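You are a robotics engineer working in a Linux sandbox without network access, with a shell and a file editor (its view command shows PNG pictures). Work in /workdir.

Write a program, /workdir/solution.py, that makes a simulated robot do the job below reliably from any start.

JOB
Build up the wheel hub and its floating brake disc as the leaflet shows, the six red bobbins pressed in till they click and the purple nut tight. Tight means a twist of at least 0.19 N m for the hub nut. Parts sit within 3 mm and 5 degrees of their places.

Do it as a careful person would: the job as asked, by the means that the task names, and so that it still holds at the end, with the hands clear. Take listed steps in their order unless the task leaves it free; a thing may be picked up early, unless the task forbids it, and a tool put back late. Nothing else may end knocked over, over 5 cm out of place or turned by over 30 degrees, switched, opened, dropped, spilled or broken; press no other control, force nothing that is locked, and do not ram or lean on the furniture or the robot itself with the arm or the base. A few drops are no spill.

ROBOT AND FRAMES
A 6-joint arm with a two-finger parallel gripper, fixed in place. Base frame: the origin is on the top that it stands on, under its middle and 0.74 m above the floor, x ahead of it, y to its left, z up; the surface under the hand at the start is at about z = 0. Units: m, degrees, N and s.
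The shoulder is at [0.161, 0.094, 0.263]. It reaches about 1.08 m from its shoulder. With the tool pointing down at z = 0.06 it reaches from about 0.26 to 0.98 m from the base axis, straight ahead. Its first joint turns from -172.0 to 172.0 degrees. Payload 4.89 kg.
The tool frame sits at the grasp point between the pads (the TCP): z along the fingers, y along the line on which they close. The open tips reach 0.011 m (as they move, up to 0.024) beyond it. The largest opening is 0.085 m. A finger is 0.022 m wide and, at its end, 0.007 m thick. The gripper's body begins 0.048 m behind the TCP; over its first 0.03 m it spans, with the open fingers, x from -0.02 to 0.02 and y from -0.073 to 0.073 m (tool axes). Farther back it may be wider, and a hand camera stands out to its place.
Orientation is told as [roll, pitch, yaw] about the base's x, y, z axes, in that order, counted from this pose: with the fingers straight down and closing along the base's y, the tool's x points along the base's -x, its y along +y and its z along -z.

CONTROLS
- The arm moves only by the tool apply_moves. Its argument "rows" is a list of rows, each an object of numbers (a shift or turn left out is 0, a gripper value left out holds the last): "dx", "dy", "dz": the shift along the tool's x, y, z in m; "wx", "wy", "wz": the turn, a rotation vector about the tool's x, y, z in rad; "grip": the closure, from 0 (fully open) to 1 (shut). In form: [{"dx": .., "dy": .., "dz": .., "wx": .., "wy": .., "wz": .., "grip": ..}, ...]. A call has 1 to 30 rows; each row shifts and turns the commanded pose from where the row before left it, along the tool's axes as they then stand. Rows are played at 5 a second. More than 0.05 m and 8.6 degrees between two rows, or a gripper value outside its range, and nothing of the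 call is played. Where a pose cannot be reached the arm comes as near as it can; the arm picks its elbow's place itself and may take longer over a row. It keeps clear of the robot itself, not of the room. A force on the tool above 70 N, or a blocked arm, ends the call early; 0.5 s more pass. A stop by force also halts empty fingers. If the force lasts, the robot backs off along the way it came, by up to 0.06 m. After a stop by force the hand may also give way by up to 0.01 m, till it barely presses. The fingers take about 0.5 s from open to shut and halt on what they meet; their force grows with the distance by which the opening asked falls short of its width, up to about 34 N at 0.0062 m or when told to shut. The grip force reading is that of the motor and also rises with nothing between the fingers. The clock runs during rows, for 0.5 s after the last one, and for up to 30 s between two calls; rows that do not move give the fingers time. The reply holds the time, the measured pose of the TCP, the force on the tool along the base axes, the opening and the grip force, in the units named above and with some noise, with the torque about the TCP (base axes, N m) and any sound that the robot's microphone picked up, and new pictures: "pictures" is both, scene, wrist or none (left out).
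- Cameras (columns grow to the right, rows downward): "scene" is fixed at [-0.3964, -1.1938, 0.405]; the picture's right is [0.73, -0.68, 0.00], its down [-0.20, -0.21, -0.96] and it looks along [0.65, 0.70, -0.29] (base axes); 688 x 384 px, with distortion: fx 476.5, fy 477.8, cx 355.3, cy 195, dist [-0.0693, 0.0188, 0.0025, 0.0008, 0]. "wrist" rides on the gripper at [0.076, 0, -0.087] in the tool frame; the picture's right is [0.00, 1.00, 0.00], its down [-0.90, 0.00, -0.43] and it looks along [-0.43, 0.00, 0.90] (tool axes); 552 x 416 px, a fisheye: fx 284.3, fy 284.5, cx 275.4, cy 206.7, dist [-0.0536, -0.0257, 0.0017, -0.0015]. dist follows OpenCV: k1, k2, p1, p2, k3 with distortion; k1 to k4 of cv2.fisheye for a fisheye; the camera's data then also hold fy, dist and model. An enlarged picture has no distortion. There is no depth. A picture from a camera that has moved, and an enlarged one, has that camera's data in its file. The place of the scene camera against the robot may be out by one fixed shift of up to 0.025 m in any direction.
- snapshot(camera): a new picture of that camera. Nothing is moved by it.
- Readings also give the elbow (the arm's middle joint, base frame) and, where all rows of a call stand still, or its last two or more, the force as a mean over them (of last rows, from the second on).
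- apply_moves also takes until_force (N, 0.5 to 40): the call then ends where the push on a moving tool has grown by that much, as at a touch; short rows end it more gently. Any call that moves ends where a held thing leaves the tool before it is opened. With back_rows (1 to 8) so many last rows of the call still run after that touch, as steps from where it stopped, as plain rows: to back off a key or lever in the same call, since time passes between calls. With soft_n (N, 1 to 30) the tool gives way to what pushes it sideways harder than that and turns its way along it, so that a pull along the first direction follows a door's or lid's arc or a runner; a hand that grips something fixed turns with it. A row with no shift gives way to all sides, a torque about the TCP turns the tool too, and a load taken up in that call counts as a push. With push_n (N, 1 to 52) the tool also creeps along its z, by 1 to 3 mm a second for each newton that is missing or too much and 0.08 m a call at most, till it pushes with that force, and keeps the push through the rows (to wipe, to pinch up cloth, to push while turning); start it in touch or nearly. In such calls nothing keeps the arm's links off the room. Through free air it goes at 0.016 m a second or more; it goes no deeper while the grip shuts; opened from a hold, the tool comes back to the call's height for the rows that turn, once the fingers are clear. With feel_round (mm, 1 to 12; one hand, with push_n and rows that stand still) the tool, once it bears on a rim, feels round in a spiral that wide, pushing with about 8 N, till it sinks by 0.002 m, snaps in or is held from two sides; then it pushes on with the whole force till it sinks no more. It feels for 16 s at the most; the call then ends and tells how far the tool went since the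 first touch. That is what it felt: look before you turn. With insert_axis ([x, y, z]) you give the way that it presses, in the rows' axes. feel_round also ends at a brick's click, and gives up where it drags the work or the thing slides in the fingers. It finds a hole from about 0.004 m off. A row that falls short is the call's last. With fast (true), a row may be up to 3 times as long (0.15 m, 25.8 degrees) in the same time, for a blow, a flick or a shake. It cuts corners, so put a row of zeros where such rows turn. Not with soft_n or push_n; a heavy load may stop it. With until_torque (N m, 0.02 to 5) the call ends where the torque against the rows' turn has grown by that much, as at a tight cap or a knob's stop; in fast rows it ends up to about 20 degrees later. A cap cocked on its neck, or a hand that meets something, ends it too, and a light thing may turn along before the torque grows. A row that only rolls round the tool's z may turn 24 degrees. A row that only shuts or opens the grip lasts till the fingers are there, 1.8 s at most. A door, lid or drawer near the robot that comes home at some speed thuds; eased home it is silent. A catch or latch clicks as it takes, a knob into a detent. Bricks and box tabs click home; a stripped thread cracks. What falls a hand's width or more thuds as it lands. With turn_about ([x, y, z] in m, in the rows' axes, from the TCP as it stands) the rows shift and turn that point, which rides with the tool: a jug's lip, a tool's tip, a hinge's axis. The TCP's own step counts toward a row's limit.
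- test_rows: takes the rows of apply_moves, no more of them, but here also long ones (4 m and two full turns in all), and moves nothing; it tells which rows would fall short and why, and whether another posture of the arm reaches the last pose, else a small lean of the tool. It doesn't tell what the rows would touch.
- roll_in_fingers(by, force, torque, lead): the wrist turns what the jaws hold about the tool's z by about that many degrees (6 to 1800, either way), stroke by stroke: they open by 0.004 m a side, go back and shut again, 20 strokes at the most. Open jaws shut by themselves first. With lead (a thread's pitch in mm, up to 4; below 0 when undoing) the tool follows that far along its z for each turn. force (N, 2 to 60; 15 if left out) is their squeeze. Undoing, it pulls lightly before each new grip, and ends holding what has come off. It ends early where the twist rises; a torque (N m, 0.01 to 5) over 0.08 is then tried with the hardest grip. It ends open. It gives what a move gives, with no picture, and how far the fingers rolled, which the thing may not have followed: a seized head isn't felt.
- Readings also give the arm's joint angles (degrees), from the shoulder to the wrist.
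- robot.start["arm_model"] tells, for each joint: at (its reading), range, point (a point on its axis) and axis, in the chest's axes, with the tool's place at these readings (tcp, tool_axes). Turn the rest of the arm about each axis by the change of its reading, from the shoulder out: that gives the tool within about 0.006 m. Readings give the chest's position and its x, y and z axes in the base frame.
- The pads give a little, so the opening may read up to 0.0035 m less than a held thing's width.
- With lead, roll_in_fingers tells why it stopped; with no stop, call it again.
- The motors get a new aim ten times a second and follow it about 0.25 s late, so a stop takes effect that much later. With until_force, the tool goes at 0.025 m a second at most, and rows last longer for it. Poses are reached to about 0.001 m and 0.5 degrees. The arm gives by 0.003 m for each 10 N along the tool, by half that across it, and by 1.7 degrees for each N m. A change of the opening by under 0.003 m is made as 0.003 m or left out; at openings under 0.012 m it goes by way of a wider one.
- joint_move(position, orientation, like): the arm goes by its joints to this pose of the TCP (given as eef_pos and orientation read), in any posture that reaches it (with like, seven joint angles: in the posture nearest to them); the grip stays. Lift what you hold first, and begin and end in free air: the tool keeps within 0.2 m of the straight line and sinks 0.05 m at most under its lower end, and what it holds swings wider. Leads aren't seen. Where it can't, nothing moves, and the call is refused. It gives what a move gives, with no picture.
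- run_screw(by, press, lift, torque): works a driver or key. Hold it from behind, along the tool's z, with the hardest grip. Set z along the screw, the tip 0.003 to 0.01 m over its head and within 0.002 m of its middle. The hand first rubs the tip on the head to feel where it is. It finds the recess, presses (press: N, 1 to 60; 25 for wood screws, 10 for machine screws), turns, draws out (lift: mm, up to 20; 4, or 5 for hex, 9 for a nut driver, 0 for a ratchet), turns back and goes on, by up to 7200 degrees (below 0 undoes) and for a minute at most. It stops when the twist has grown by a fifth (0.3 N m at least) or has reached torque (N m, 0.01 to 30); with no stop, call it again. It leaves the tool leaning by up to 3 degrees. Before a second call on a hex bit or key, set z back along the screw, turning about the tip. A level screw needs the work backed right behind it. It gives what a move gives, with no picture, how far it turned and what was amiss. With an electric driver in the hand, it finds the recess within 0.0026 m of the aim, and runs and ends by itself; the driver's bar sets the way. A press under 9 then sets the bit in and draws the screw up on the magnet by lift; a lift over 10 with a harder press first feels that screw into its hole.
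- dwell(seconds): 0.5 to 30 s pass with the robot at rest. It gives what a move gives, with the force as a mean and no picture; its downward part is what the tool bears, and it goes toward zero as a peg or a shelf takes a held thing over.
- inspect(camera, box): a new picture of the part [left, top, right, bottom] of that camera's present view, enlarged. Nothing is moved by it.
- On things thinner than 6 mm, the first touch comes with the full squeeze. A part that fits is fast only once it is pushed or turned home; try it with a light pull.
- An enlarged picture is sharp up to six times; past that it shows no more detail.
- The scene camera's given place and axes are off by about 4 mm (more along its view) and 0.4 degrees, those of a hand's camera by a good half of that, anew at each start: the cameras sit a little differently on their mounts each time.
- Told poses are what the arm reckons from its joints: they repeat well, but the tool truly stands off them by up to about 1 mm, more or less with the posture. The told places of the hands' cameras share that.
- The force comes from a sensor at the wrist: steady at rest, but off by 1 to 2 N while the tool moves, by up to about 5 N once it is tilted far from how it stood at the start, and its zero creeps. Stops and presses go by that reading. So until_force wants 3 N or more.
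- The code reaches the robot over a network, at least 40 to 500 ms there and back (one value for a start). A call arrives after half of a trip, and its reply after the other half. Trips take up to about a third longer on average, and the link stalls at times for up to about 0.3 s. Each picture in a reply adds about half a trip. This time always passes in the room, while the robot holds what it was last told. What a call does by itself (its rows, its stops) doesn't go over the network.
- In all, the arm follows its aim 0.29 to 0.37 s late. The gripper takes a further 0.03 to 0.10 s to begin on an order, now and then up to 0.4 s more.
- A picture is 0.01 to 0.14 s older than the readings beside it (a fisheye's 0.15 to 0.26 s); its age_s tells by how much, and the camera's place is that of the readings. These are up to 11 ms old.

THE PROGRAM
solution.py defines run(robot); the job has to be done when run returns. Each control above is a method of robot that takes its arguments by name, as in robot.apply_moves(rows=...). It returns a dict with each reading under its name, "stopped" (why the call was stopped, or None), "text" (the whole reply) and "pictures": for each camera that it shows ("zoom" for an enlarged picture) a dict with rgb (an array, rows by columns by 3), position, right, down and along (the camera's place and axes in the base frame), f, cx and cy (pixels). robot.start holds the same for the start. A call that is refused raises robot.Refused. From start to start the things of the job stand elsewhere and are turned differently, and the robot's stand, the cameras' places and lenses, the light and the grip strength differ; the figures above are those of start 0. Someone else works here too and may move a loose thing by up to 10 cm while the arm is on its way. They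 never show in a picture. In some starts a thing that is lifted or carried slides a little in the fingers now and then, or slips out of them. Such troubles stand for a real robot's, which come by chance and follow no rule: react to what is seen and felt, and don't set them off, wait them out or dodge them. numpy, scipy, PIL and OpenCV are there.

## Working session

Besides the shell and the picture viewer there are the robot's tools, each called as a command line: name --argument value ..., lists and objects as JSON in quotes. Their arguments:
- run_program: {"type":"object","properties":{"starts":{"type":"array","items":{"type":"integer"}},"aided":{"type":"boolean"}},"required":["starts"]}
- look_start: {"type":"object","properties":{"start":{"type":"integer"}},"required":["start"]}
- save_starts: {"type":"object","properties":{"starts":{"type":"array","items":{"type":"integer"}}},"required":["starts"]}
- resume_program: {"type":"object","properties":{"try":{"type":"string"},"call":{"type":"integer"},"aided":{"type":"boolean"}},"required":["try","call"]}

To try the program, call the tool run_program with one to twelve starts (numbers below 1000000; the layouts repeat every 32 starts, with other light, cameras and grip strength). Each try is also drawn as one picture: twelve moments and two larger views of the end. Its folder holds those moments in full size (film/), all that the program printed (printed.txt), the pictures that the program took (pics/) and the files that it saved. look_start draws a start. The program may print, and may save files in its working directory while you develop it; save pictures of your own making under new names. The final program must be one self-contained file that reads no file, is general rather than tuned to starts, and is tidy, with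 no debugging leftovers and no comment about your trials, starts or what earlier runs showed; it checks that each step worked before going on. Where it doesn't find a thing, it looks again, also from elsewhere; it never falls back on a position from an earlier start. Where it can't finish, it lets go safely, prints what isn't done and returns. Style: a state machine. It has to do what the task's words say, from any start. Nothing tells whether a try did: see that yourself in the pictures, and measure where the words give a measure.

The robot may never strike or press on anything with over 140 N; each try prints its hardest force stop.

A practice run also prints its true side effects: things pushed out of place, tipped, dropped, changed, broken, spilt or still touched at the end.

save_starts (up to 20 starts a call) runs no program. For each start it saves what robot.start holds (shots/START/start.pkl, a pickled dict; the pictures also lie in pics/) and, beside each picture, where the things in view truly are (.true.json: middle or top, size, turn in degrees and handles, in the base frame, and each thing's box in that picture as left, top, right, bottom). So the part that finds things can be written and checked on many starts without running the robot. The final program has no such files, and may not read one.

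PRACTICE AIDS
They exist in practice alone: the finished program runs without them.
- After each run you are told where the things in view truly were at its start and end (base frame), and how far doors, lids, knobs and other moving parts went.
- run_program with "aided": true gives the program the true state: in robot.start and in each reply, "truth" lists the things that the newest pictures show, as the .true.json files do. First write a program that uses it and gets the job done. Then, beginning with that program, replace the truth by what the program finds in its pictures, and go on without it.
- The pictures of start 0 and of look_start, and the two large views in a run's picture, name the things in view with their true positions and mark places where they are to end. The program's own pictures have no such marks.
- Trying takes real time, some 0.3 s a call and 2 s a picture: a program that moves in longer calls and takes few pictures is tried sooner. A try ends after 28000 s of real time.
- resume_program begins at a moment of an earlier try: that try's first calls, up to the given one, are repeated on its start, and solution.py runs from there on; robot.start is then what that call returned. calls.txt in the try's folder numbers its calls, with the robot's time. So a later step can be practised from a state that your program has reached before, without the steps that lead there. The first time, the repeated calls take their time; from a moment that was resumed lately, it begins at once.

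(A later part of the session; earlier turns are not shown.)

```bash
cd /workdir && cat my/src/d_vision.py
```

```text
# ---------------------------------------------------------------------------------------------
# Pictures
# ---------------------------------------------------------------------------------------------


def sample(image, uv):
    """Interpolated values of an image at an array of pixel places."""
    flat = uv.reshape(-1, 2).astype(np.float32)
    grid = np.resize(flat, (-(-len(flat) // 1024), 1024, 2))
    values = cv2.remap(image, grid, None, cv2.INTER_LINEAR, borderMode=cv2.BORDER_REPLICATE)
    return values.reshape(-1, *image.shape[2:])[:len(flat)].reshape(uv.shape[:-1] + image.shape[2:])


def in_sight(eye, points, solids):
    steps = np.geomspace(1.2 * MM, 0.16, 26)[:, None, None]
    return distance_to_any(solids, points + steps * unit(eye - points), 1 * MM).min(0) > -0.25 * MM


class View:
    """A picture with its camera. mount, a shift and a turn in the tool's axes, corrects the hand's camera."""

    def __init__(self, picture, tool=None, opening=WIDE_OPEN, mount=None):
        self.rgb, self.mount, self.tool, self.opening = picture["rgb"], mount, tool, opening
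        self.told = Pose(picture["position"], np.array([picture["right"], picture["down"], picture["along"]]).T)
        self.focal = np.array([picture["f"], picture.get("fy", picture["f"])])
        self.centre = np.array([picture["cx"], picture["cy"]])
        self.model, self.dist = picture.get("model"), picture.get("dist")

    @property
    def camera(self):
        if self.tool is None:
            return self.told
        shift, spin = self.mount.reshape(2, 3) @ self.tool.R.T
        return Pose(self.told.p + shift, cv2.Rodrigues(spin)[0] @ self.told.R)

    def project(self, points):
        q = self.camera.inverse()(points)
        xy = q[..., :2] / np.maximum(q[..., 2:], 1e-3)
        r2 = (xy ** 2).sum(-1, keepdims=True)
        if self.model == "fisheye":
            r = np.sqrt(r2) + 1e-12
            a = np.arctan(r)
            xy = xy * a / r * np.polyval([*self.dist[::-1], 1], np.minimum(a, 1.2) ** 2)
        elif self.model:
            xy = xy * np.polyval([self.dist[1], self.dist[0], 1], np.minimum(r2, 1))
        return xy * self.focal + self.centre

    def rays(self, uv):
        xy = ((np.atleast_2d(uv) - self.centre) / self.focal)[None]
        if self.model:
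            undistort = cv2.fisheye.undistortPoints if self.model == "fisheye" else cv2.undistortPoints
            xy = undistort(xy, np.eye(3), np.array(self.dist, float)).reshape(1, -1, 2)
        return unit(np.c_[xy[0], np.ones(xy.shape[1])]) @ self.camera.R.T

    def on_level(self, uv, z):
        """Where the rays through these pixels meet the level z."""
        eye, rays = self.camera.p, self.rays(uv)
        return eye + rays * (z - eye[2]) / np.minimum(rays[:, 2:], -1e-3)

    def pixels_per_metre(self, point):
        return self.focal[0] / np.linalg.norm(point - self.camera.p)

    def cover(self, solids, grow=0):
        """The mask of the pixels that these solids take up."""
        mask = np.zeros(self.rgb.shape[:2], np.uint8)
        to_camera = self.camera.inverse()
        for solid in solids:
            points = solid.skin(max(solid.reach / 3, 3 * MM))
            points = points[unit(to_camera(points))[:, 2] > 0.3]
            if len(points) > 2:
                hull = cv2.convexHull(np.clip(self.project(points), -4000, 4000).round().astype(np.int32))
                cv2.fillConvexPoly(mask, hull, 1)
        return cv2.dilate(mask, np.ones((2 * grow + 1,) * 2, np.uint8)) > 0

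    @cached_property
    def usable(self):
        """1 where the picture shows the room; 0 at its rim, on the hand and in the shade of the pads."""
        mask = np.zeros(self.rgb.shape[:2], bool)
        mask[3:-3, 3:-3] = True
        if self.model == "fisheye":
            v, u = np.indices(mask.shape)
            mask &= np.hypot(u - self.centre[0], v - self.centre[1]) < 0.97 * self.centre[0]
        if self.tool is not None:
            tips, rest = hand_solids(round(self.opening / MM))
            shade = hand_solids(round(max(self.opening / MM - 5, 0)))[0]
            ahead = [solid for solid in tips + shade + rest if solid.low[0] < 0.02]
            mask &= ~self.cover(placed(ahead, self.tool), grow=3)
        return mask.astype(np.float32)

    @cached_property
    def tones(self):
        """The picture with its dark tones lifted, for finding edges."""
        return cv2.GaussianBlur(16 * np.sqrt(self.rgb.astype(np.float32) + 4), (0, 0), 0.9)

    @cached_property
    def colours(self):
        """Per pixel the logs of red / green, of blue / green and of the brightness."""
        log = np.log(cv2.GaussianBlur(self.rgb.astype(np.float32), (0, 0), 0.8) + 6)
        return np.dstack([log[..., 0] - log[..., 1], log[..., 2] - log[..., 1], log.mean(2)])

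    @cached_property
    def hues(self):
        """The colours against that of the table top, which takes out the light and the colour cast."""
        pixels = self.colours[::3, ::3].reshape(-1, 3)
        table = np.array([0.26, -0.33, 4.7])
        for width in (0.2, 0.1, 0.07):
            alike = (np.linalg.norm(pixels[:, :2] - table[:2], axis=1) < width) & (pixels[:, 2] > 3.6)
            if alike.mean() > 0.03:
                table = np.median(pixels[alike], axis=0)
        return (self.colours - table).astype(np.float32)

    def sees(self, points, solids=()):
        """Which points lie in the picture with nothing in front of them."""
        seen = sample(self.usable, self.project(points)) > 0.99
        return seen & in_sight(self.camera.p, points, solids) if solids else seen

    def normals(self, outline):
        """The pixel places of an outline, and the directions across it in the picture."""
        uv = self.project(outline[:, :3])
        along = unit(self.project(outline[:, :3] + 1e-4 * outline[:, 3:]) - uv)
        return uv, along[:, ::-1] * [1, -1]

    def edge_strength(self, uv, across, blur):
        """From 0 to 1, how clearly an edge runs through each place, square to the given direction."""
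        soft = cv2.GaussianBlur(self.tones, (0, 0), blur)
        gx, gy = (sample(cv2.Sobel(soft, -1, *order) * (blur + 1) / 8, uv) for order in ((1, 0), (0, 1)))
        nx, ny = across[..., :1], across[..., 1:]
        step = np.linalg.norm(gx * nx + gy * ny, axis=-1) - np.linalg.norm(gy * nx - gx * ny, axis=-1)
        return np.tanh(step / 16)

    def nearest_edges(self, uv, across, window):
        """The offsets, in pixels, to the best edge within a window, and whether there is one."""
        steps = np.arange(-window - 1, window + 1.25, 0.5)
        profile = sample(self.tones, uv[:, None] + steps[:, None] * across[:, None])
        slope, steps = np.linalg.norm(profile[:, 2:] - profile[:, :-2], axis=2), steps[1:-1]
        before, here, after = slope[:, :-2], slope[:, 1:-1], slope[:, 2:]
        merit = here * (here >= before) * (here >= after) * np.exp(-0.5 * (steps[1:-1] / window) ** 2)
        best = np.arange(len(uv)), merit.argmax(1)
        a, b, c = before[best], here[best], after[best]
        return steps[1:-1][best[1]] + 0.25 * (a - c) / np.minimum(a - 2 * b + c, -1e-6), merit[best] > 3.5


# ---------------------------------------------------------------------------------------------
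# Fitting shapes to pictures
# ---------------------------------------------------------------------------------------------

ON_A_LEVEL = np.array([50 * MM, 50 * MM, 0, 0, 0, 30])      # how far x, y, z and three turns may be off
ANY_WAY = np.array([50 * MM, 50 * MM, 20 * MM, 15, 15, 30])
GOOD_FIT, SURE_FIT = 0.5, 0.62                              # shares of an outline that lie on edges
MOUNT_PLAY = np.array([2 * MM] * 3 + [np.radians(0.04)] * 3)
VIEW_SLACK = 0.04 * MM


def nudged(pose, change, axes):
    return Pose(pose.p + axes @ change[:3], cv2.Rodrigues(axes @ np.radians(change[3:]))[0] @ pose.R)


def outline_scores(views, outline, poses, blur, solids=()):
    """For each pose, how well the outline lies on edges."""
    total, count = np.zeros(len(poses)), np.zeros(len(poses))
    for view in views:
        edges = np.vstack([moved_outline(outline, pose) for pose in poses])
        uv, across = view.normals(edges)
        seen = view.sees(edges[:, :3], solids).reshape(len(poses), -1)
        strength = view.edge_strength(uv, across, max(0.6, blur * view.pixels_per_metre(poses[0].p)))
        total += (strength.reshape(seen.shape) * seen).sum(1)
        count += seen.sum(1)
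    return total / np.maximum(count, 0.5 * count.max() + 1)


def showing(views, outline, shape, pose, solids):
    """The part of a shape's outline that is not hidden in all views."""
    seen = np.any([view.sees(pose(outline[:, :3]), placed(shape.solids, pose) + list(solids)) for view in views], axis=0)
    return outline[seen] if seen.sum() > 8 else outline


def search_shape(views, shape, pose, span, solids=(), any_turn=True, axes=np.eye(3)):
    """The pose within span of the given one, along the first two axes, whose outline lies best on edges."""
    def best(outline, poses, blur):
        return poses[np.argmax(outline_scores(views, showing(views, outline, shape, pose, solids), poses, blur))]

    outline = shape.round_edges if any_turn and shape.round_edges is not None else shape.outline
    while span > 1.2 * MM:
        steps = np.linspace(-span, span, 17)
        pose = best(outline, [pose.shifted(axes @ (x, y, 0)) for x in steps for y in steps], span / 12)
        span /= 5
    if any_turn and shape.period:
        turns = np.arange(0, shape.period, np.degrees(0.8 * MM / shape.radius)) - shape.period / 2
        pose = best(shape.other_edges, [pose.spun(a) for a in turns], 0.6 * MM)
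    return pose


def search_leaning(views, shape, near, heights, solids):
    """A few guesses at the pose of a part that may lean on something, bred from the best of many random ones."""
    random, outline = np.random.default_rng(0), showing(views, shape.round_edges, shape, near, solids)[::2]
    span, blur = 12 * MM + shape.radius / 8, 0.8 * MM + shape.radius / 30
    spread = np.array([span, span, np.ptp(heights) / 2, 28, 28, 0])
    middle = Pose([*near.p[:2], np.mean(heights)])
    families = [[nudged(middle, change * spread, np.eye(3)) for change in random.uniform(-1, 1, (1500, 6))] for _ in range(4)]
    for shrink in (0.16, 0.12, 0.09, 0.06, 0.04, 0.025):
        for index, poses in enumerate(families):
            poses = [pose for pose in poses if pose.p[2] - shape.radius * np.hypot(*pose.axis[:2]) > heights[0] - 4 * MM] or poses
            scores = outline_scores(views, outline, poses, max(0.5 * MM, blur * shrink / 0.16))
            best = [poses[k] for k in np.argsort(-scores)[:20]]
            families[index] = best + [nudged(pose, change * spread, np.eye(3))
                                      for pose in best for change in random.normal(0, shrink, (20, 6))]
    return [poses[0] for poses in families]


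def fit_shape(views, shape, pose, play, solids=(), windows=(2.5, 1.5, 0.9, 0.6), axes=np.eye(3), mount=None, slack=0):
    """Draws an outline onto the edges in the views. Gives its pose and the share of it that is met.

    play is told along the given axes. If the views' common mount is given, that is adjusted too.
    With slack, each view may slide a little, as the arm stands slightly off the pose that it tells.
    """
    spread = np.r_[play, MOUNT_PLAY * (mount is not None), np.full(2 * len(views), slack)]
    free, values, share = spread > 0, np.zeros(len(spread)), 0.0
    slides = values[12:].reshape(-1, 2)

    def apply(x):
        values[free] = x * spread[free]
        if mount is not None:
            mount[:] = values[6:12]
        return nudged(pose, values[:6], axes)

    def misses(x):
        now = apply(x)
        return np.concatenate([((view.project(now(points)) + slide * scale - target) * across).sum(1)
                               for slide, (view, scale, points, target, across) in zip(slides, pairs)])

    def costs(x):
        gaps = misses(x)
        return np.r_[np.sign(gaps) * np.sqrt(np.log1p(gaps ** 2)), 0.5 * x]

    values[6:12] = 0 if mount is None else mount
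    x = values[free] / spread[free]
    for window in windows:
        now, pairs, seen_count = apply(x), [], 0
        edges = moved_outline(shape.outline, now)
        for view, slide in zip(views, slides):
            scale = view.pixels_per_metre(now.p)
            reach = window * MM * scale
            uv, across = view.normals(edges)
            uv += slide * scale
            offset, found = view.nearest_edges(uv, across, max(2.0, reach))
            seen = view.sees(edges[:, :3], placed(shape.solids, now) + list(solids))
            seen_count += seen.sum()
            use = seen & found
            pairs.append((view, scale, shape.outline[use, :3], (uv + offset[:, None] * across)[use], across[use] / max(0.6, reach / 3)))
        if sum(len(pair[2]) for pair in pairs) < 12:
            return pose, 0.0
        x = least_squares(costs, x, max_nfev=12, x_scale="jac").x
        share = (np.abs(misses(x)) < 1.5).sum() / max(seen_count, 0.3 * len(shape.outline))
    return apply(x), share


def refit(views, shape, pose, play, solids=(), axes=np.eye(3)):
    """Corrects a pose that is known to a few mm."""
    windows = np.geomspace(max(1.2, 45 * shape.radius), 0.5, 4)
    rough = search_shape(views, shape, pose, 5 * MM, solids, any_turn=False, axes=axes)
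    return fit_shape(views, shape, rough, play, solids, windows, axes)


COMPASS = circle(1 / MM, 0, count=72)[:, :2]


def red_border(view, near):
    """The pixel places round the red patch that lies nearest to a point, or None."""
    red = (view.colours[..., 0] > 0.68) & (view.colours[..., 0] + 0.6 * view.colours[..., 1] > 0.6)
    red = cv2.morphologyEx(red.astype(np.uint8), cv2.MORPH_OPEN, np.ones((5, 5)))
    scale, centre = view.pixels_per_metre(near), view.project(near)
    patches = [c for c in cv2.findContours(red, cv2.RETR_EXTERNAL, cv2.CHAIN_APPROX_NONE)[0]
               if cv2.contourArea(c) > (7 * MM * scale) ** 2]
    patch = max(patches, key=lambda c: cv2.pointPolygonTest(c, tuple(centre), True), default=None)
    if patch is None or cv2.pointPolygonTest(patch, tuple(centre), True) < -15 * MM * scale:
        return None
    return patch[::max(1, len(patch) // 90), 0].astype(float)


def fit_silhouette(views, borders, head):
    """Draws a bobbin's silhouette onto red borders, starting from a pose of its head."""
    def pose_at(x):
        return nudged(head, np.r_[x * [20 * MM, 20 * MM, 20 * MM, 30, 30], 0], head.R) @ Pose(-BOBBIN_HEAD)

    def misses(x):
        now, gaps = pose_at(x), []
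        for view, border in zip(views, borders):
            extents = [(view.project(now(rims[:, :3])) @ COMPASS.T).max(0) for rims in BOBBIN_RIMS]
            outside = np.min([(border @ COMPASS.T - extent).max(1) for extent in extents], axis=0) + 0.5
            gaps.append(outside / view.pixels_per_metre(now.p) / (0.3 * MM))
        return np.concatenate(gaps + [x])

    x = np.zeros(5)
    for width in (6, 1):
        x = least_squares(misses, x, loss="cauchy", f_scale=width, max_nfev=25, x_scale="jac").x
    return pose_at(x)


def triangulate(views, pixels):
    rays = [view.rays(uv)[0] for view, uv in zip(views, pixels)]
    across = [np.eye(3) - np.outer(ray, ray) for ray in rays]
    return np.linalg.solve(sum(across), sum(a @ view.camera.p for a, view in zip(across, views)))


def bobbin_guesses(views, near):
    """Poses, any way round, in which a bobbin would fill the red patch near a point."""
    borders = [red_border(view, near) for view in views]
    if any(border is None for border in borders):
        return []
    middle = triangulate(views, [border.mean(0) for border in borders])
    starts = [Pose(middle + 2 * MM * axis, swing(Z, axis)) for axis in [Z, -Z] + [bearing_to(a) for a in range(0, 360, 60)]]
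    guesses = [fit_silhouette(views, borders, start) for start in starts]
    return guesses + [Pose(guess(BOBBIN_HEAD), start.R) @ Pose(-BOBBIN_HEAD) for guess, start in zip(guesses[:2], starts)]


def recognise(views, shape, near, heights, solids):
    """The pose of a part, between two heights, from close views of the place where it is thought to be, and how well it fits."""
    def best(guesses, windows):
        play = ANY_WAY * [1, 1, 1, 1, 1, shape.period > 0]
        fits = [fit_shape(views, shape, guess, play, solids, windows, slack=VIEW_SLACK) for guess in guesses]
        fits = [(pose, share) for pose, share in fits if heights[0] - 2.5 * MM < pose(shape.skin)[:, 2].min() < heights[1] + 5 * MM]
        return max(fits, key=lambda fit: fit[1], default=(near, 0.0))

    if shape is BOBBIN:
        return best(bobbin_guesses(views, near(13 * MM * Z)), (1.2, 0.7, 0.5))
    level = search_shape(views, shape, near, 12 * MM, solids, axes=near.R)
    pose, share = best([level], (2.5, 1.5, 0.9, 0.6))
    if share > SURE_FIT:
        return pose, share
    leaning = [search_shape(views, shape, guess, 3 * MM, solids, axes=guess.R)
               for guess in search_leaning(views, shape, near, heights, solids)]
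    return best([level] + leaning, (2.5, 1.5, 0.9, 0.6))
```

```bash
cd /workdir && cat my/src/e_find.py my/src/h_arm.py
```

```text
# ---------------------------------------------------------------------------------------------
# Finding things on the table
# ---------------------------------------------------------------------------------------------


def ramp(value, start, end):
    return np.clip((value - start) / (end - start), 0, 1)


# By kind: how well hues (red, blue, brightness) match it, the radii in mm between which it shows
# that colour, and the least score that counts as a find.
LOOKS = {
    HUB: (lambda r, b, v: ramp(r, -0.08, -0.18) * ramp(b, 0.1, 0.22), 0, 68, 0.45),
    DISC: (lambda r, b, v: ramp(r, -0.05, -0.14) * ramp(b, 0.08, 0.18) * ramp(v, -0.9, -0.6), 76, 98, 0.4),
    CARRIER: (lambda r, b, v: ramp(b, -0.2, -0.45) * ramp(r, 0.4, 0.25), 22, 50, 0.45),
    TOOTHED_RING: (lambda r, b, v: ramp(v, -0.3, -0.7) * ramp(r, 0.3, 0.15) * ramp(b, 0.45, 0.3), 18, 28, 0.45),
    BEARING: (lambda r, b, v: ramp(r + b, 0.08, 0.25) * ramp(b, 0.45, 0.3) * ramp(r, 0.65, 0.5), 19, 26, 0.25),
    SPACER: (lambda r, b, v: ramp(b + 0.6 * r, 0.15, 0.35) * ramp(r, 0.02, -0.08), 16, 23, 0.2),
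    NUT: (lambda r, b, v: ramp(b, 0.25, 0.5) * ramp(r, -0.04, 0.05), 16, 25, 0.3),
    BOBBIN: (lambda r, b, v: ramp(r, 0.3, 0.6), 0, 7, 0.3),
}


class TableMap:
    """Views put together as seen from straight above, on a level a little over the table top."""
    STEP = 2 * MM

    def __init__(self, views, centre, z, hidden_by=(), half=0.76):
        steps = np.arange(-half, half, self.STEP)
        self.points = np.dstack([*np.meshgrid(centre[0] + steps, centre[1] + steps), np.full((len(steps),) * 2, z)])
        total, weights = 0, 1e-12
        for view in views:
            uv, to_eye = view.project(self.points), view.camera.p - self.points
            free = sample(view.usable * ~view.cover(hidden_by, grow=1), uv) > 0.99
            weight = free * (to_eye[..., 2] / np.linalg.norm(to_eye, axis=2) ** 3) ** 3
            total, weights = total + sample(view.hues, uv) * weight[..., None], weights + weight
        self.hues, self.seen = (total / weights[..., None]).astype(np.float32), weights > 0.05

    def table_edge(self):
        """The corners of the table top, as far as it shows."""
        bare = self.seen & (np.abs(self.hues) < [0.1, 0.1, 0.8]).all(2)
        _, labels, stats, _ = cv2.connectedComponentsWithStats(
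            cv2.morphologyEx(bare.astype(np.uint8), cv2.MORPH_OPEN, np.ones((13, 13))))
        return cv2.convexHull(self.points[labels == 1 + np.argmax(stats[1:, cv2.CC_STAT_AREA])][:, :2].astype(np.float32))

    def ring_mean(self, values, inner, outer):
        """The mean over a ring round each place, and the share of that ring that was seen."""
        n = int(outer * MM / self.STEP) + 1
        r = np.hypot(*np.mgrid[-n:n + 1, -n:n + 1]) * self.STEP / MM
        ring = ((r >= inner) & (r <= outer)).astype(np.float32)
        seen = self.seen.astype(np.float32)
        share = cv2.filter2D(seen, -1, ring / ring.sum())
        return cv2.filter2D(values * seen, -1, ring / ring.sum()) / np.maximum(share, 0.3), share

    def find(self, shape, most, allowed=lambda place: True):
        """The places, best first, where something has the colour and size of this kind."""
        colour, inner, outer, least = LOOKS[shape]
        match = colour(*self.hues.transpose(2, 0, 1)).astype(np.float32)
        score, share = self.ring_mean(match, inner, outer)
        edge = shape.radius / MM * (1.4 if shape is HUB else 1) + 6
        score -= self.ring_mean(match, edge, edge + 8)[0]
        if inner:
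            score -= 0.7 * self.ring_mean(match, 0, 0.6 * inner)[0]
        score[share < 0.3] = 0
        finds = []
        while len(finds) < most and score.max() > least:
            row, column = np.unravel_index(score.argmax(), score.shape)
            place = self.points[row, column] * [1, 1, 0]
            if allowed(place):
                finds.append(place)
            cv2.circle(score, (int(column), int(row)), int(1.8 * shape.radius / self.STEP), 0, -1)
        return finds


def best_turn(views, shape, pose, turns, solids=(), blur=2 * MM):
    poses = [pose.spun(a) for a in turns]
    return poses[np.argmax(outline_scores(views, shape.other_edges, poses, blur, solids))]


def spot_carrier(view):
    """Roughly where the gold carrier lies, as the fixed camera shows it, or None."""
    gold = (view.hues[..., 1] < -0.4) & (np.abs(view.hues[..., 0]) < 0.25)
    count, _, stats, middles = cv2.connectedComponentsWithStats(gold.astype(np.uint8))
    return view.on_level(middles[1 + np.argmax(stats[1:, cv2.CC_STAT_AREA])], 0)[0] if count > 1 else None


def find_hub(views, near):
    """The rough pose of the hub jig, or None."""
    offsets = sorted(itertools.product((0, -18 * MM, 18 * MM), repeat=2), key=np.linalg.norm)
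    for place, (x, y) in itertools.product(TableMap(views, near, 15 * MM, STAND, half=0.45).find(HUB, 3), offsets):
        pose = search_shape(views, HUB, flat_pose(place + [x, y, 0]), 12 * MM)
        pose = best_turn(views, HUB, pose, np.arange(0, 360, 1.5), placed(HUB.solids[:2], pose), blur=1.2 * MM)
        pose, share = fit_shape(views, HUB, pose, ON_A_LEVEL, windows=(5, 3, 2))
        if share > 0.57:
            return pose
    return None


def gauge_hub(views, hub, mount):
    """The hub jig's exact pose from close views, and how well it fits. Adjusts the views' common mount as well."""
    fits = []
    for shift in [(0, 0, 0), *itertools.product((-3.5 * MM, 3.5 * MM), repeat=3)]:
        mount[:] = *shift, 0, 0, 0
        pose, share = fit_shape(views, HUB, hub, ANY_WAY * [1, 1, 1, 0, 0, 1], STAND, (5, 3, 1.5, 0.9, 0.6, 0.6), mount=mount)
        fits.append((pose, share, mount.copy()))
    pose, share, mount[:] = max(fits, key=lambda fit: fit[1])
    return pose, share


def find_furniture(views, shape, near, solids=()):
    """The pose of a large, straight-edged thing that stands near a place, and how well it fits."""
    tries = [search_shape(views, shape, near.spun(a), span, solids, any_turn=False) for a in (-6, 0, 6) for span in (0.05, 0.13)]
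    return max((fit_shape(views, shape, pose, ON_A_LEVEL, solids, windows=(9, 5, 3)) for pose in tries), key=lambda fit: fit[1])


def find_disc_rest(views, disc):
    on_table = flat_pose(disc.p - 22 * MM * Z)
    pose = best_turn(views, DISC_REST, on_table, np.arange(0, 180, 2), placed(DISC.solids, disc))
    return fit_shape(views, DISC_REST, pose, ON_A_LEVEL, placed(DISC.solids, disc), windows=(6, 4, 2))


def find_loose_parts(views, bench, wanted):
    """Loose parts on the table or on the hub, and others that show the right colour but no clear outline.

    wanted tells how many of each kind to look for.
    """
    screens = STAND + placed(LEAFLET.solids, bench.furniture[LEAFLET]) + placed(HUB.solids[:1], bench.hub)
    low, middle, high = (TableMap(views, bench.hub.p, bench.level + z * MM, screens) for z in (10, 26, 52))
    if bench.edge is None:
        bench.edge = low.table_edge()
    covered = max([HUB.solids[1].half[0]] + [part.shape.radius for part in bench.fitted()])
    solids, clear, doubtful = bench.solids(), [], []
    for shape, count in wanted.items():
        def on_table(place):
            return bench.from_edge(place) > 0 and bench.from_hub(place) > (covered if shape is BOBBIN else 0.05)

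        def on_hub(place):
            return bench.from_hub(place) < covered and all(level_distance(place, b.pose.p) > 0.012 for b in bench.fitted(shape))

        places = [(place, 22 * MM if shape is DISC else 0) for place in (middle if shape is DISC else low).find(shape, count + 2, on_table)]
        places += [(place, 41 * MM) for place in high.find(shape, count, on_hub)]
        found = []
        for place, z in places:
            rough = flat_pose(place + (bench.level + z) * Z)
            pose, share = rough, 1
            if shape is not BOBBIN:
                pose, share = fit_shape(views, shape, search_shape(views, shape, rough, 8 * MM, solids), ON_A_LEVEL, solids, windows=(3, 2))
            if len(found) < count and all(level_distance(pose.p, other.pose.p) > 1.7 * shape.radius for other in found) and share > 0.4:
                found.append(Part(shape, pose))
            else:
                doubtful.append(Part(shape, rough))
        clear += found
    return clear, doubtful
# ---------------------------------------------------------------------------------------------
# Guarded motion
# ---------------------------------------------------------------------------------------------

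ROWS_PER_CALL = 30
REST_ROWS = 3
STIFFNESS = 2700            # N/m, of the arm along its tool


class Hitch(Exception):
    """A step did not go as it should, so what is known has to be checked again."""


def rows_through(start, poses):
    rows = []
    for before, after in zip([start] + poses, poses):
        step = np.r_[(after.p - before.p) @ before.R, before.rotation_to(after)]
        rows.append(dict(zip(("dx", "dy", "dz", "wx", "wy", "wz"), step.round(7).tolist())))
    return rows


class Arm:
    """The robot with what it last told. tool is the measured pose, aim the commanded one."""

    def __init__(self, robot):
        self.robot, self.mount, self.load, self.heard = robot, np.zeros(6), None, ""
        self.note(robot.start)
        self.aim = self.tool
        self.first_view = self.view(robot.start["pictures"]["wrist"])

    def note(self, reply):
        """Takes in a reply. Gives why its call was stopped, or None."""
        axes = Rotation.from_euler("xyz", reply["orientation"], degrees=True).as_matrix() @ FINGERS_DOWN
        self.tool, self.opening = Pose(reply["eef_pos"], axes), reply["opening"]
        self.force = np.array(reply.get("mean force", reply["contact_force"]))
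        self.heard += "".join(line for line in reply["text"].splitlines() if line.startswith("heard"))
        return reply["stopped"]

    def view(self, picture):
        return View(picture, self.tool, max(self.opening, 0), self.mount)

    def wide_look(self):
        return self.view(self.robot.snapshot(camera="wrist")["pictures"]["wrist"])

    def close_look(self, points):
        """An enlarged picture that takes in these points."""
        uv = self.first_view.project((self.first_view.tool @ self.tool.inverse())(points))
        half = np.clip(np.ptp(uv, axis=0).max() / 2 + 4, 46, 135)
        centre = np.clip((uv.min(0) + uv.max(0)) / 2, half + 1, np.array(self.first_view.rgb.shape[1::-1]) - half - 1)
        corners = np.r_[centre - half, centre + half].round().astype(int).tolist()
        return self.view(self.robot.inspect(camera="wrist", box=corners)["pictures"]["zoom"])

    def play(self, poses, rows_per_call=ROWS_PER_CALL, **options):
        """Goes through poses, one to a row. Gives why it was stopped early, or None."""
        for first in range(0, len(poses), rows_per_call):
            batch, opening = poses[first:first + rows_per_call], self.opening
            stopped = self.note(self.robot.apply_moves(rows=rows_through(self.aim, batch), **options))
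            self.aim = batch[-1]
            if stopped:
                on_line = "row's line" in stopped and self.aim.angle_to(self.tool) < 2
                self.aim = Pose(self.tool.p, self.aim.R) if on_line else self.tool
            if self.load and ("left the tool" in (stopped or "") or abs(self.opening - opening) > 1.6 * MM):
                self.note_slip()
            if stopped:
                return stopped
        return None

    def note_slip(self):
        """Lets the fingers settle, to tell whether they still hold anything."""
        load, part = self.load, self.load.part
        self.note(self.robot.dwell(seconds=1))
        load.width = self.opening
        if self.opening > 2 * MM:
            raise Hitch(f"the {part.shape.name} has turned in the fingers")
        self.load, part.pose, part.examined = None, flat_pose(self.tool(load.grip.p) * [1, 1, 0]), False
        raise Hitch(f"the {part.shape.name} slipped out of the fingers")

    def set_opening(self, opening):
        if abs(opening - self.opening) > 2 * MM or self.load:
            self.note(self.robot.apply_moves(rows=[{"grip": closure(opening)}]))

    def reaches(self, path):
        rows = rows_through(self.aim, traced([self.aim] + path, 1, 50)[1:])
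        return len(rows) <= ROWS_PER_CALL and "fall short" not in self.robot.test_rows(rows=rows)["text"]

    def travel(self, path):
        """Goes through free air, easing in and out of each leg of a path. The heavy disc goes by feel, in short hops."""
        heavy = self.load and self.load.part.shape is DISC
        shift, degrees = (0.014, 3.5) if heavy else (0.022, 5) if self.load else (0.03, 5.5)
        batches = [[]]
        for start, end in zip([self.aim] + path, path):
            count = steps_between(start, end, shift, degrees) + 1
            t = np.arange(1, count + 1) / count
            leg = glide(start, end, t * t * (3 - 2 * t)) + [end] * (REST_ROWS if end is path[-1] else 1)
            if len(batches[-1]) + len(leg) > ROWS_PER_CALL:
                batches.append([])
            batches[-1] += leg
        for batch in filter(None, batches):
            stopped = self.play(batch, 6, until_force=11) if heavy else self.play(batch)
            if stopped or self.tool.distance_to(self.aim) > 12 * MM or self.tool.angle_to(self.aim) > 4:
                self.aim = self.tool
                raise Hitch(f"the arm did not get through ({stopped or 'it fell short'})")
        if self.tool.distance_to(self.aim) > 2 * MM:
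            self.aim = self.tool
            self.play([self.aim.toward(path[-1], 0.5)] + [path[-1]] * REST_ROWS)

    def align(self, target, point, within=0.45 * MM, degrees=2.0):
        """Takes up the arm's play, so that a point of the tool comes where a target pose has it."""
        for attempt in range(5):
            turning = attempt < 2 and self.tool.angle_to(target) > degrees
            miss = target(point) - self.tool(point)
            if not turning and np.linalg.norm(miss * [1, 1, 0.4]) < within:
                return
            axes = target.R @ self.tool.R.T @ self.aim.R if turning else self.aim.R
            aim = Pose(self.aim(point) + 0.8 * miss - axes @ point, axes)
            self.play(traced([self.aim, aim], 8 * MM, 3)[1:] + [aim] * (REST_ROWS - 1))

    def feel(self, step, force, pace=4 * MM):
        """Moves straight, unless it meets this force. Gives whether it did."""
        count = min(math.ceil(np.linalg.norm(step) / pace) + 1, ROWS_PER_CALL - REST_ROWS)
        poses = [self.aim.shifted(step * k / count) for k in range(1, count + 1)]
        return self.play(poses + poses[-1:] * (REST_ROWS - 1), until_force=force) is not None

    def feel_to(self, target, point, force, pace=4 * MM):
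        return self.feel(target(point) - self.tool(point), force, pace)
```

```bash
cd /workdir && cat my/src/g_plan.py
```

```text
# ---------------------------------------------------------------------------------------------
# What stands where, and planning round it
# ---------------------------------------------------------------------------------------------

LEAFLET_ORDER = [CARRIER, DISC] + [BOBBIN] * 6 + [TOOTHED_RING, BEARING, SPACER, BEARING, NUT]
HOVER = 0.04                # the hand takes its last look this far short of a grasp
LEAST_ROOM = 1.2 * MM       # between the hand and anything that it is not to touch
TRAVEL_ROOM = 14 * MM
TRAVEL_HEIGHT = 0.035       # of the lowest point that moves across the table
DISC_SAG = 3.7              # of the disc when it is held by its rim
TOWING_TILT = 14


@dataclass(eq=False)
class Part:
    shape: Shape
    pose: Pose
    examined: bool = False
    fitted: bool = False

    @property
    def solids(self):
        any_way_round = self.shape is BOBBIN and not self.examined
        return placed([tube(0, 14, (0, 30))] if any_way_round else self.shape.solids, self.pose)

    @property
    def middle(self):
        return self.pose(Z * self.shape.height / 2)


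@dataclass
class Bench:
    """What is known to stand on the table."""
    hub: Pose
    furniture: dict = field(default_factory=dict)
    parts: list = field(default_factory=list)
    edge: np.ndarray = None

    @property
    def level(self):
        return self.hub.p[2]

    @property
    def stack_top(self):
        """The place on the spindle up to which it is filled."""
        return self.hub.p + Z * (36 * MM + sum(part.shape.height for part in self.fitted() if part.shape not in (DISC, BOBBIN)))

    @property
    def next_shape(self):
        return (LEAFLET_ORDER + [None])[len(self.fitted())]

    def solids(self, *without):
        solids = STAND + placed(HUB.solids + STUDS.solids + [WALL], self.hub)
        for shape, pose in self.furniture.items():
            solids += placed(shape.solids, pose)
        return solids + [solid for part in self.parts if part not in without for solid in part.solids]

    def loose(self, shape=None):
        return [part for part in self.parts if not part.fitted and shape in (None, part.shape)]

    def fitted(self, shape=None):
        return [part for part in self.parts if part.fitted and shape in (None, part.shape)]

    def from_hub(self, point):
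        return level_distance(point, self.hub.p)

    def from_edge(self, point):
        return cv2.pointPolygonTest(self.edge, (float(point[0]), float(point[1])), True)

    def crowds_hub(self, part):
        """Whether a part lies where the fitted disc would keep the hand from it."""
        return self.from_hub(part.middle) < DISC.radius + max(part.shape.radius, 0.024) + 0.012

    def seats(self, shape):
        """The poses in which the next part of this kind can come to rest in its place."""
        if shape is CARRIER:
            return [self.hub.shifted(36 * MM * Z).spun(a) for a in (30, 150, 270)]
        if shape is DISC:
            return [flat_pose(self.hub.p + 41 * MM * Z, self.fitted(CARRIER)[0].pose.yaw + a) for a in range(0, 360, 60)]
        if shape is BOBBIN:
            disc = self.fitted(DISC)[0].pose
            holes = [disc(HOLE_CIRCLE * bearing_to(a)) - 6 * MM * Z for a in range(0, 360, 60)]
            places = [hole for hole in holes if all(level_distance(hole, b.pose.p) > 0.02 for b in self.fitted(BOBBIN))]
        else:
            places = [self.stack_top]
        return [flat_pose(place + shape.travel * Z, a) for place in places for a in range(0, 360, 15)]

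    def is_seated(self, part):
        """Whether a part sits in its place; a bobbin may still want its press, the nut its turns."""
        sunk = part.shape.travel + 2 * MM
        proud, tilt = {BOBBIN: (2.5 * MM, 10), NUT: (2.5 * MM, 6)}.get(part.shape, (1.5 * MM, 3.5))
        yaw = {CARRIER: 2.5, DISC: 0.7}.get(part.shape, 360)
        return part.pose.tilt < tilt and any(
            level_distance(part.pose.p, seat.p) < 2 * MM and -sunk < part.pose.p[2] - seat.p[2] < proud
            and abs(wrap(part.pose.yaw - seat.yaw)) < yaw for seat in self.seats(part.shape))

    def on_spindle(self, part):
        return part.shape not in (DISC, BOBBIN) and self.from_hub(part.pose.p) < 0.015

    def heights_at(self, part):
        """The lowest and the highest that a part can lie, going by where it is."""
        if self.on_spindle(part):
            return self.stack_top[2], self.level + SPINDLE_TOP
        return self.level, self.level + (0.08 if self.from_hub(part.pose.p) < DISC.radius else 0.045)

    def free_spots(self, part, count=5):
        """Places on the table, nearest first, with room for a part and for the fingers round it."""
        steps = np.arange(-0.6, 0.6, 0.02)
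        spots = np.array([self.hub((x, y, 0)) for x in steps for y in steps])
        room = np.min([distance_to_any(self.solids(part), spots + z * Z, 0.2) for z in (0.01, 0.06)], axis=0)
        radius = max(part.shape.radius, 0.02)
        cost = np.linalg.norm(spots - part.middle, axis=1) + 8 * np.maximum(0, radius + 0.06 - room)
        good = (room > radius + 0.025) & (np.linalg.norm(spots - self.hub.p, axis=1) > radius + 0.15)
        chosen, whole = [part.middle], Room(self, part)
        for spot in spots[good][np.argsort(cost[good])]:
            above = [Pose(spot + z * Z, tool_axes(heading(spot))) for z in (0.03, 0.15)]
            if (self.from_edge(spot) > radius + 0.07 and all(math.dist(spot, other) > 0.05 for other in chosen)
                    and all(posture(tool).strain < 0.25 and whole.for_hand(tool, WIDE_OPEN) > 0.01 for tool in above[::-1])):
                chosen.append(spot)
                if len(chosen) > count:
                    break
        return chosen[1:]

    def lift_over(self, pose):
        """How far a part has to rise from a pose to be free to travel."""
        round_spindle = self.from_hub(pose.p) < 0.045 and pose.p[2] > self.level + 0.03
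        return self.level + SPINDLE_TOP + 10 * MM - pose.p[2] if round_spindle else HOVER - 10 * MM


@dataclass
class Load:
    """A part in the hand; grip is its pose in the tool's frame, width its size between the fingers."""
    part: Part
    grip: Pose
    width: float

    def tool_for(self, pose):
        return pose @ self.grip.inverse()

    def tipped(self, tool, degrees):
        """The tool pose that tips a part up about the point of its rim that is farthest from the fingers."""
        pose = tool @ self.grip
        inward = pose.R @ unit(self.grip.inverse().p * [-1, -1, 0])
        hinge = pose.p + self.part.shape.radius * inward
        return Pose(hinge, turn(np.cross(pose.axis, inward), degrees)) @ tool.shifted(-hinge)


@dataclass
class Berth:
    """A tool pose with room for the fingers to open, and the way in or out."""
    tool: Pose
    opening: float
    back: np.ndarray
    cost: float

    @property
    def hover(self):
        return self.tool.shifted(self.back)


class Room:
    """The free space on a bench, with some of its parts left out."""

    def __init__(self, bench, *without):
        self.bench, self.level, self.solids = bench, bench.level, bench.solids(*without)
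        self.wall = WALL.at(bench.hub)

    def for_hand(self, tool, opening, most_strain=1.0):
        """The least gap round the hand and the arm; negative if they cannot be there."""
        stance = posture(tool)
        tips, rest, extra = hand_skin(round(opening / MM))
        tips, rest, balls = tool(tips), tool(rest), stance.balls
        if stance.strain >= most_strain or tips[:, 2].min() < self.level + 0.6 * MM:
            return -1.0
        near_hand = self.solids + [stance.shoulder]
        gaps = [distance_to_any(near_hand, tips, 0.02),
                np.minimum(distance_to_any(near_hand, rest, 0.025), rest[:, 2] - self.level) - extra,
                np.minimum(distance_to_any(self.solids, balls[:, :3], 0.09), balls[:, 2] - self.level) - balls[:, 3],
                self.wall.distance(stance.elbow) - ELBOW_RADIUS]
        return min(gap.min() for gap in gaps)

    def for_load(self, tool, load):
        return distance_to_any(self.solids, (tool @ load.grip)(load.part.shape.skin), 0.02).min() if load else 1.0

    def berth(self, tool, width, backs):
        """The best way for the fingers to come to something of this width or to leave it, or None."""
        shut, best = self.for_hand(tool, width), None
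        if shut < LEAST_ROOM:
            return None
        for (rank, back), gap in itertools.product(enumerate(backs), (7 * MM, 4.5 * MM, 2.5 * MM)):
            room = shut
            for share in np.linspace(0, 1, 2 + int(np.linalg.norm(back) / 0.015)):
                if room >= LEAST_ROOM:
                    room = min(room, self.for_hand(tool.shifted(share * back), width + 2 * gap))
            cost = 3 * max(0, 7 - min(room, gap) / MM) + max(0, 7 - gap / MM) + 2 * rank
            if room >= LEAST_ROOM and (best is None or cost < best.cost):
                best = Berth(tool, width + 2 * gap, back, cost)
            if best and best.opening > width + 2 * min(gap, room) - MM:
                break
        return best

    def lets_through(self, path, load):
        """Whether a held part can go along a path without coming much nearer to anything than it is."""
        least = min(2.5 * MM, distance_to_any(self.solids, load.part.pose(load.part.shape.skin)).min() - 0.7 * MM)
        poses = traced(path, 5 * MM, 5)[::-1]
        return (self.for_load(path[-1], load) > 3 * MM and all(self.for_load(tool, load) >= least for tool in poses)
                and all(self.for_hand(tool, load.width) >= LEAST_ROOM / 2 for tool in poses[::2]))

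    def routes(self, start, end, opening, load=None):
        """Clear paths from one tool pose to another, the lowest and shortest first."""
        def gap(tool):
            return min(self.for_hand(tool, opening, most_strain), self.for_load(tool, load))

        def clear(tool):
            """Room is to grow with the distance from either end."""
            return gap(tool) >= min(TRAVEL_ROOM, *(room - 1 * MM + 0.15 * tool.distance_to(at) for at, room in ends))

        def raised(tool, height):
            points = [tool(hand_skin(round(opening / MM))[0])] + ([(tool @ load.grip)(load.part.shape.skin)] if load else [])
            return tool.shifted(max(0, self.level + height - np.vstack(points)[:, 2].min()) * Z)

        most_strain = max(1.0, posture(start).strain + 0.1)
        ends = [(start, max(gap(start), -2 * MM)), (end, max(gap(end), 0))]
        outward = unit(((start.p + end.p) / 2 - BASE_AXIS) * [1, 1, 0])
        detours = [0 * Z] + [far * (turn(Z, a) @ outward) for far in (0.1, 0.2) for a in (0, 90, 180, 270)]
        # An option has a height, a detour and a manner: both ends rise to the height, or only the far or the near one.
        options = itertools.product([0, 0.02, 0.04, 0.065, 0.095, 0.14, 0.2, 0.28], detours, (0.5, 0, 1))
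        for rise, detour, manner in sorted(options, key=lambda o: o[0] + np.linalg.norm(o[1]) + 0.06 * (o[2] != 0.5)):
            a, b = raised(start, TRAVEL_HEIGHT + rise * (manner > 0)), raised(end, TRAVEL_HEIGHT + rise * (manner < 1))
            via = raised(Pose((a.p + b.p) / 2 + detour, glide(a, b, [manner])[0].R), TRAVEL_HEIGHT + rise)
            path = ([start] + [a] * (a.distance_to(start) > MM) + [via] * bool(detour.any() or manner != 0.5)
                    + [b] * (b.distance_to(end) > MM) + [end])
            if all(posture(tool).strain < most_strain for tool in path[1:]):
                if all(map(clear, traced(path, 0.06, 35)[1:])) and all(map(clear, traced(path, 12 * MM, 7)[1:])):
                    yield path

    def viewpoints(self, here, target, radius, distance, slants, taken=()):
        """Tool poses, best first, that show a place from a side unlike those of the poses already taken."""
        marks = target + 4 * MM * Z + circle(radius / MM, 0, count=8)[:, :3]
        here_yaw, options = posture(here).yaw, []
        for yaw, (rank, slant), farther in itertools.product(range(0, 360, 15), enumerate(slants), (0, 0.05, 0.11)):
            axes = tool_axes(yaw, CAMERA_SLANT - slant)
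            eye = target + (distance + farther) * (turn(Z, yaw) @ turn(Y, -slant) @ Z)
            tool = Pose(eye - axes @ CAMERA_PLACE, axes)
            stance = posture(tool)
            if stance.strain < 0.9:
                alike = sum(max(0, 75 - abs(wrap(yaw - other.yaw))) for other in taken)
                cost = 2 * alike + 15 * rank + 400 * farther + 40 * stance.strain + 0.12 * abs(stance.yaw - here_yaw)
                options.append((cost, eye, tool))

        def judged(cost, eye, tool):
            if self.for_hand(tool, WIDE_OPEN) < TRAVEL_ROOM or self.for_hand(tool, 0) < 5 * MM or tool.p[2] < self.level + 0.06:
                return None
            return cost + 150 * (1 - in_sight(eye, marks, self.solids).mean()), tool

        return best_first(options, judged, 60)


def high_ways(start, azimuth):
    """Paths, easiest first, that take the hand high over the table toward an azimuth. Some swivel clear of the post first."""
    apart, paths = wrap(azimuth - heading(start.p)), []
    for swivel, share in itertools.product((0, 0.2, 0.4), (0.5, 0.75)):
        toward = heading(start.p) + share * apart
        paths.append([Pose(BASE_AXIS, turn(Z, swivel * apart)) @ start.shifted(-BASE_AXIS),
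                      Pose(0.46 * bearing_to(toward) + 0.38 * Z, tool_axes(toward))])
    return sorted(paths, key=lambda path: sum(posture(tool).strain ** 2 for tool in traced([start] + path, 0.02, 5)[2:]))


def best_first(options, judged, patience):
    """Goes through (cost, ...) options lazily, weighing a few at a time.

    judged gives an option's full cost and what to yield for it, or nothing to rule it out.
    """
    waiting, order = [], itertools.count()
    for option in sorted(options, key=lambda option: option[0]):
        while waiting and (waiting[0][0] <= option[0] or len(waiting) >= patience):
            yield heapq.heappop(waiting)[2]
        verdict = judged(*option)
        if verdict:
            heapq.heappush(waiting, (verdict[0], next(order), verdict[1]))
    while waiting:
        yield heapq.heappop(waiting)[2]


def lean_of(tool):
    return angle_between(tool.axis, -Z)


def rim_frames(disc, level):
    """Grip frames on the disc's rim, between its tabs."""
    return [(disc.spun(a) @ Pose((0, 87 * MM, level))).spun(flip) for a in range(0, 360, 60) for flip in (0, 180)]


def grip_frames(part):
    """Frames on a part, each with its cost: the fingertips reach down to the origin and close along the y axis."""
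    pose, shape = part.pose, part.shape
    if shape is DISC:
        return [(cost, frame) for level, cost in ((shape.tip_level, 0), (-6 * MM, 12)) for frame in rim_frames(pose, level)]
    if pose.tilt < 40:
        return [(0, (pose @ Pose(shape.tip_level * Z)).spun(a)) for a in range(0, 360, 15)]
    if shape is not BOBBIN:
        return []
    if pose.tilt > 140:
        return [(0, Pose(pose(18.3 * MM * Z), swing(Z, -pose.axis)).spun(a)) for a in range(0, 360, 15)]
    return [(0, flat_pose(pose(BOBBIN_HEAD) - depth * MM * Z, heading(pose.axis) + flip)) for depth in (6.8, 4.5) for flip in (0, 180)]


def grasp_tool(frame, lean, width, cornered=0.27):
    """The tool pose for a grip frame. A leaning hand takes the part near the low corner of its pads."""
    along_pad = np.clip(cornered * lean, -8, 8) * MM
    axes = tool_axes(0, lean)
    raised = (PAD_HALF_WIDTH - abs(along_pad)) * abs(np.sin(np.radians(lean)))
    return frame @ Pose(raised * Z - axes @ [-along_pad, 0, tip_reach(width)], axes)


def resting_poses(load, tool, spots, righting):
    """Poses in which to set a part down. To right a bobbin that is on its head, it is toppled first."""
    pose = tool @ load.grip
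    toppling = righting and pose.tilt > 140
    axes = (turn(tool.R[:, 1], 72) if toppling else swing(pose.axis, Z) if righting else np.eye(3)) @ pose.R
    tips = load.grip.inverse()(hand_skin(round(load.width / MM))[0])
    lift = max(3.5 * MM * toppling - (load.part.shape.skin @ axes[2]).min(), 1 * MM - (tips @ axes[2]).min())
    return [Pose(spot + lift * Z, turn(Z, a) @ axes) for spot in spots for a in range(0, 360, 20)]


def placings(room, load, here, goals, most_lean, patience):
    """The goals, best first, at which the hand has room to let go, each with its berth."""
    def judged(cost, goal, tool):
        backs = [room.bench.lift_over(goal) * Z]
        berth = room.berth(tool, load.width, backs)
        return berth and (cost + berth.cost, (goal, berth))

    options, here_yaw = [], posture(here).yaw
    for goal in goals:
        tool = load.tool_for(goal)
        stance = posture(tool) if lean_of(tool) <= most_lean else None
        if stance and stance.strain < 0.9:
            cost = 20 * stance.strain + 0.03 * abs(stance.yaw - here_yaw) + 30 * here.distance_to(tool)
            options.append((cost, goal, tool))
    return best_first(options, judged, patience)


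@dataclass
class Errand:
    """A part that is to be fitted, or else set down at one of some spots."""
    part: Part
    spots: list = None
    righting: bool = True

    def load(self, tool):
        """How the part will sit in the hand once it is lifted."""
        part, pose = self.part, self.part.pose
        if part.shape is DISC:
            pinch = tool(8 * MM * Z)
            pose = Pose(pinch, turn(unit(np.cross(Z, pose.p - pinch)), DISC_SAG)) @ pose.shifted(-pinch)
        return Load(part, tool.inverse() @ pose, part.shape.width)

    def way_out(self, room, load):
        """The tool poses that lift the part clear, sliding it first if something overhangs it, or None."""
        pose = self.part.pose
        lift, eased = room.bench.lift_over(pose) * Z, load.tool_for(pose.shifted(4.5 * MM * Z))
        for slide in [0 * Z] + [far * MM * bearing_to(a) for far in (15, 30, 50, 80) for a in range(0, 360, 30)]:
            path = [eased, eased.shifted(slide), eased.shifted(slide + lift)]
            if room.lets_through(path, load):
                return path if slide.any() else path[::2]
        return None

    def placings(self, room, load, tool, patience=30):
        if self.spots is not None:
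            return placings(room, load, tool, resting_poses(load, tool, self.spots, self.righting), 66, patience)
        most_lean = 42 if self.part.shape is DISC else 13
        return placings(room, load, tool, room.bench.seats(self.part.shape), most_lean, patience)

    def grasps(self, room, here):
        """The berths, best first, from which the part can be lifted and brought to a goal."""
        part, here_yaw = self.part, posture(here).yaw
        turning = self.righting and part.pose.tilt > 40
        if turning:
            leans = [(lean, cornered) for lean in (-8, -15, -28, -35, -45, 45) for cornered in (0.1, 0.17)]
        else:
            leans = [(lean, 0.27) for lean in range(-40, 61, 10)]
        options = []
        for (cost, frame), (lean, cornered) in itertools.product(grip_frames(part), leans):
            tool = grasp_tool(frame, lean, part.shape.width, cornered)
            stance = posture(tool)
            if stance.strain < 0.9:
                cost += abs(lean) * (0.2 if turning else 1) + 20 * stance.strain + 0.02 * abs(stance.yaw - here_yaw)
                options.append((cost, tool))

        def judged(cost, tool):
            load = self.load(tool)
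            berth = room.berth(tool, part.shape.width, [-HOVER * tool.axis, HOVER * Z][:1 + (lean_of(tool) > 5)])
            placing = berth and next(self.placings(room, load, tool, 1), None)
            path = placing and self.way_out(room, load)
            return path and (cost + berth.cost + 200 * level_distance(path[0].p, path[-1].p), berth)

        return best_first(options, judged, 12)


@dataclass
class Towing:
    """A disc that lies too flat for a firm grasp. Held by the very fingertips, it is slid up to a prop and tipped onto it."""
    part: Part

    def load(self, tool):
        return Load(self.part, tool.inverse() @ self.part.pose, DISC.width)

    def way_out(self, room, load):
        """The tool poses that bring the raised side over the disc rest or the bobbin board, or None."""
        props = [solid for shape, pose in room.bench.furniture.items() if shape is not LEAFLET for solid in placed(shape.solids, pose)]
        tool = load.tool_for(self.part.pose)
        outward = unit((tool.p - self.part.pose.p) * [1, 1, 0])
        rim = (load.tipped(tool, 3) @ load.grip)(DISC.skin)
        rim, raised = rim[(rim - self.part.pose.p) @ outward > 0.04], load.tipped(tool, TOWING_TILT)
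        for tipped, a in itertools.product((0.025, 0.035, 0.06, 0.3), (0, -20, 20, -40, 40, -60, 60)):
            way = turn(Z, a) @ outward
            far = next((far for far in np.arange(0.01, 0.34, 0.005) if distance_to_any(props, rim + far * way).min() < -6 * MM), None)
            if far:
                level = max(0, far - tipped) * way
                path = [tool.shifted(level), raised.shifted(level), raised.shifted(far * way)]
                if room.lets_through([tool] + path, load):
                    return path
        return None

    def grasps(self, room, here):
        """The berths, best first, from which the disc can be brought onto a prop."""
        def judged(cost, tool):
            berth = room.berth(tool, DISC.width, [HOVER * Z])
            path = berth and self.way_out(room, self.load(tool))
            return path and (cost + berth.cost + 100 * tool.distance_to(path[0]) + 900 * path[1].distance_to(path[2]), berth)

        disc, here_yaw = self.part.pose, posture(here).yaw
        tools = [grasp_tool(frame, 0, DISC.width) for frame in rim_frames(disc, 1.1 * MM + max(0, room.level - disc.p[2]))]
        return best_first([(20 * posture(tool).strain + 0.02 * abs(posture(tool).yaw - here_yaw), tool) for tool in tools], judged, 12)
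```

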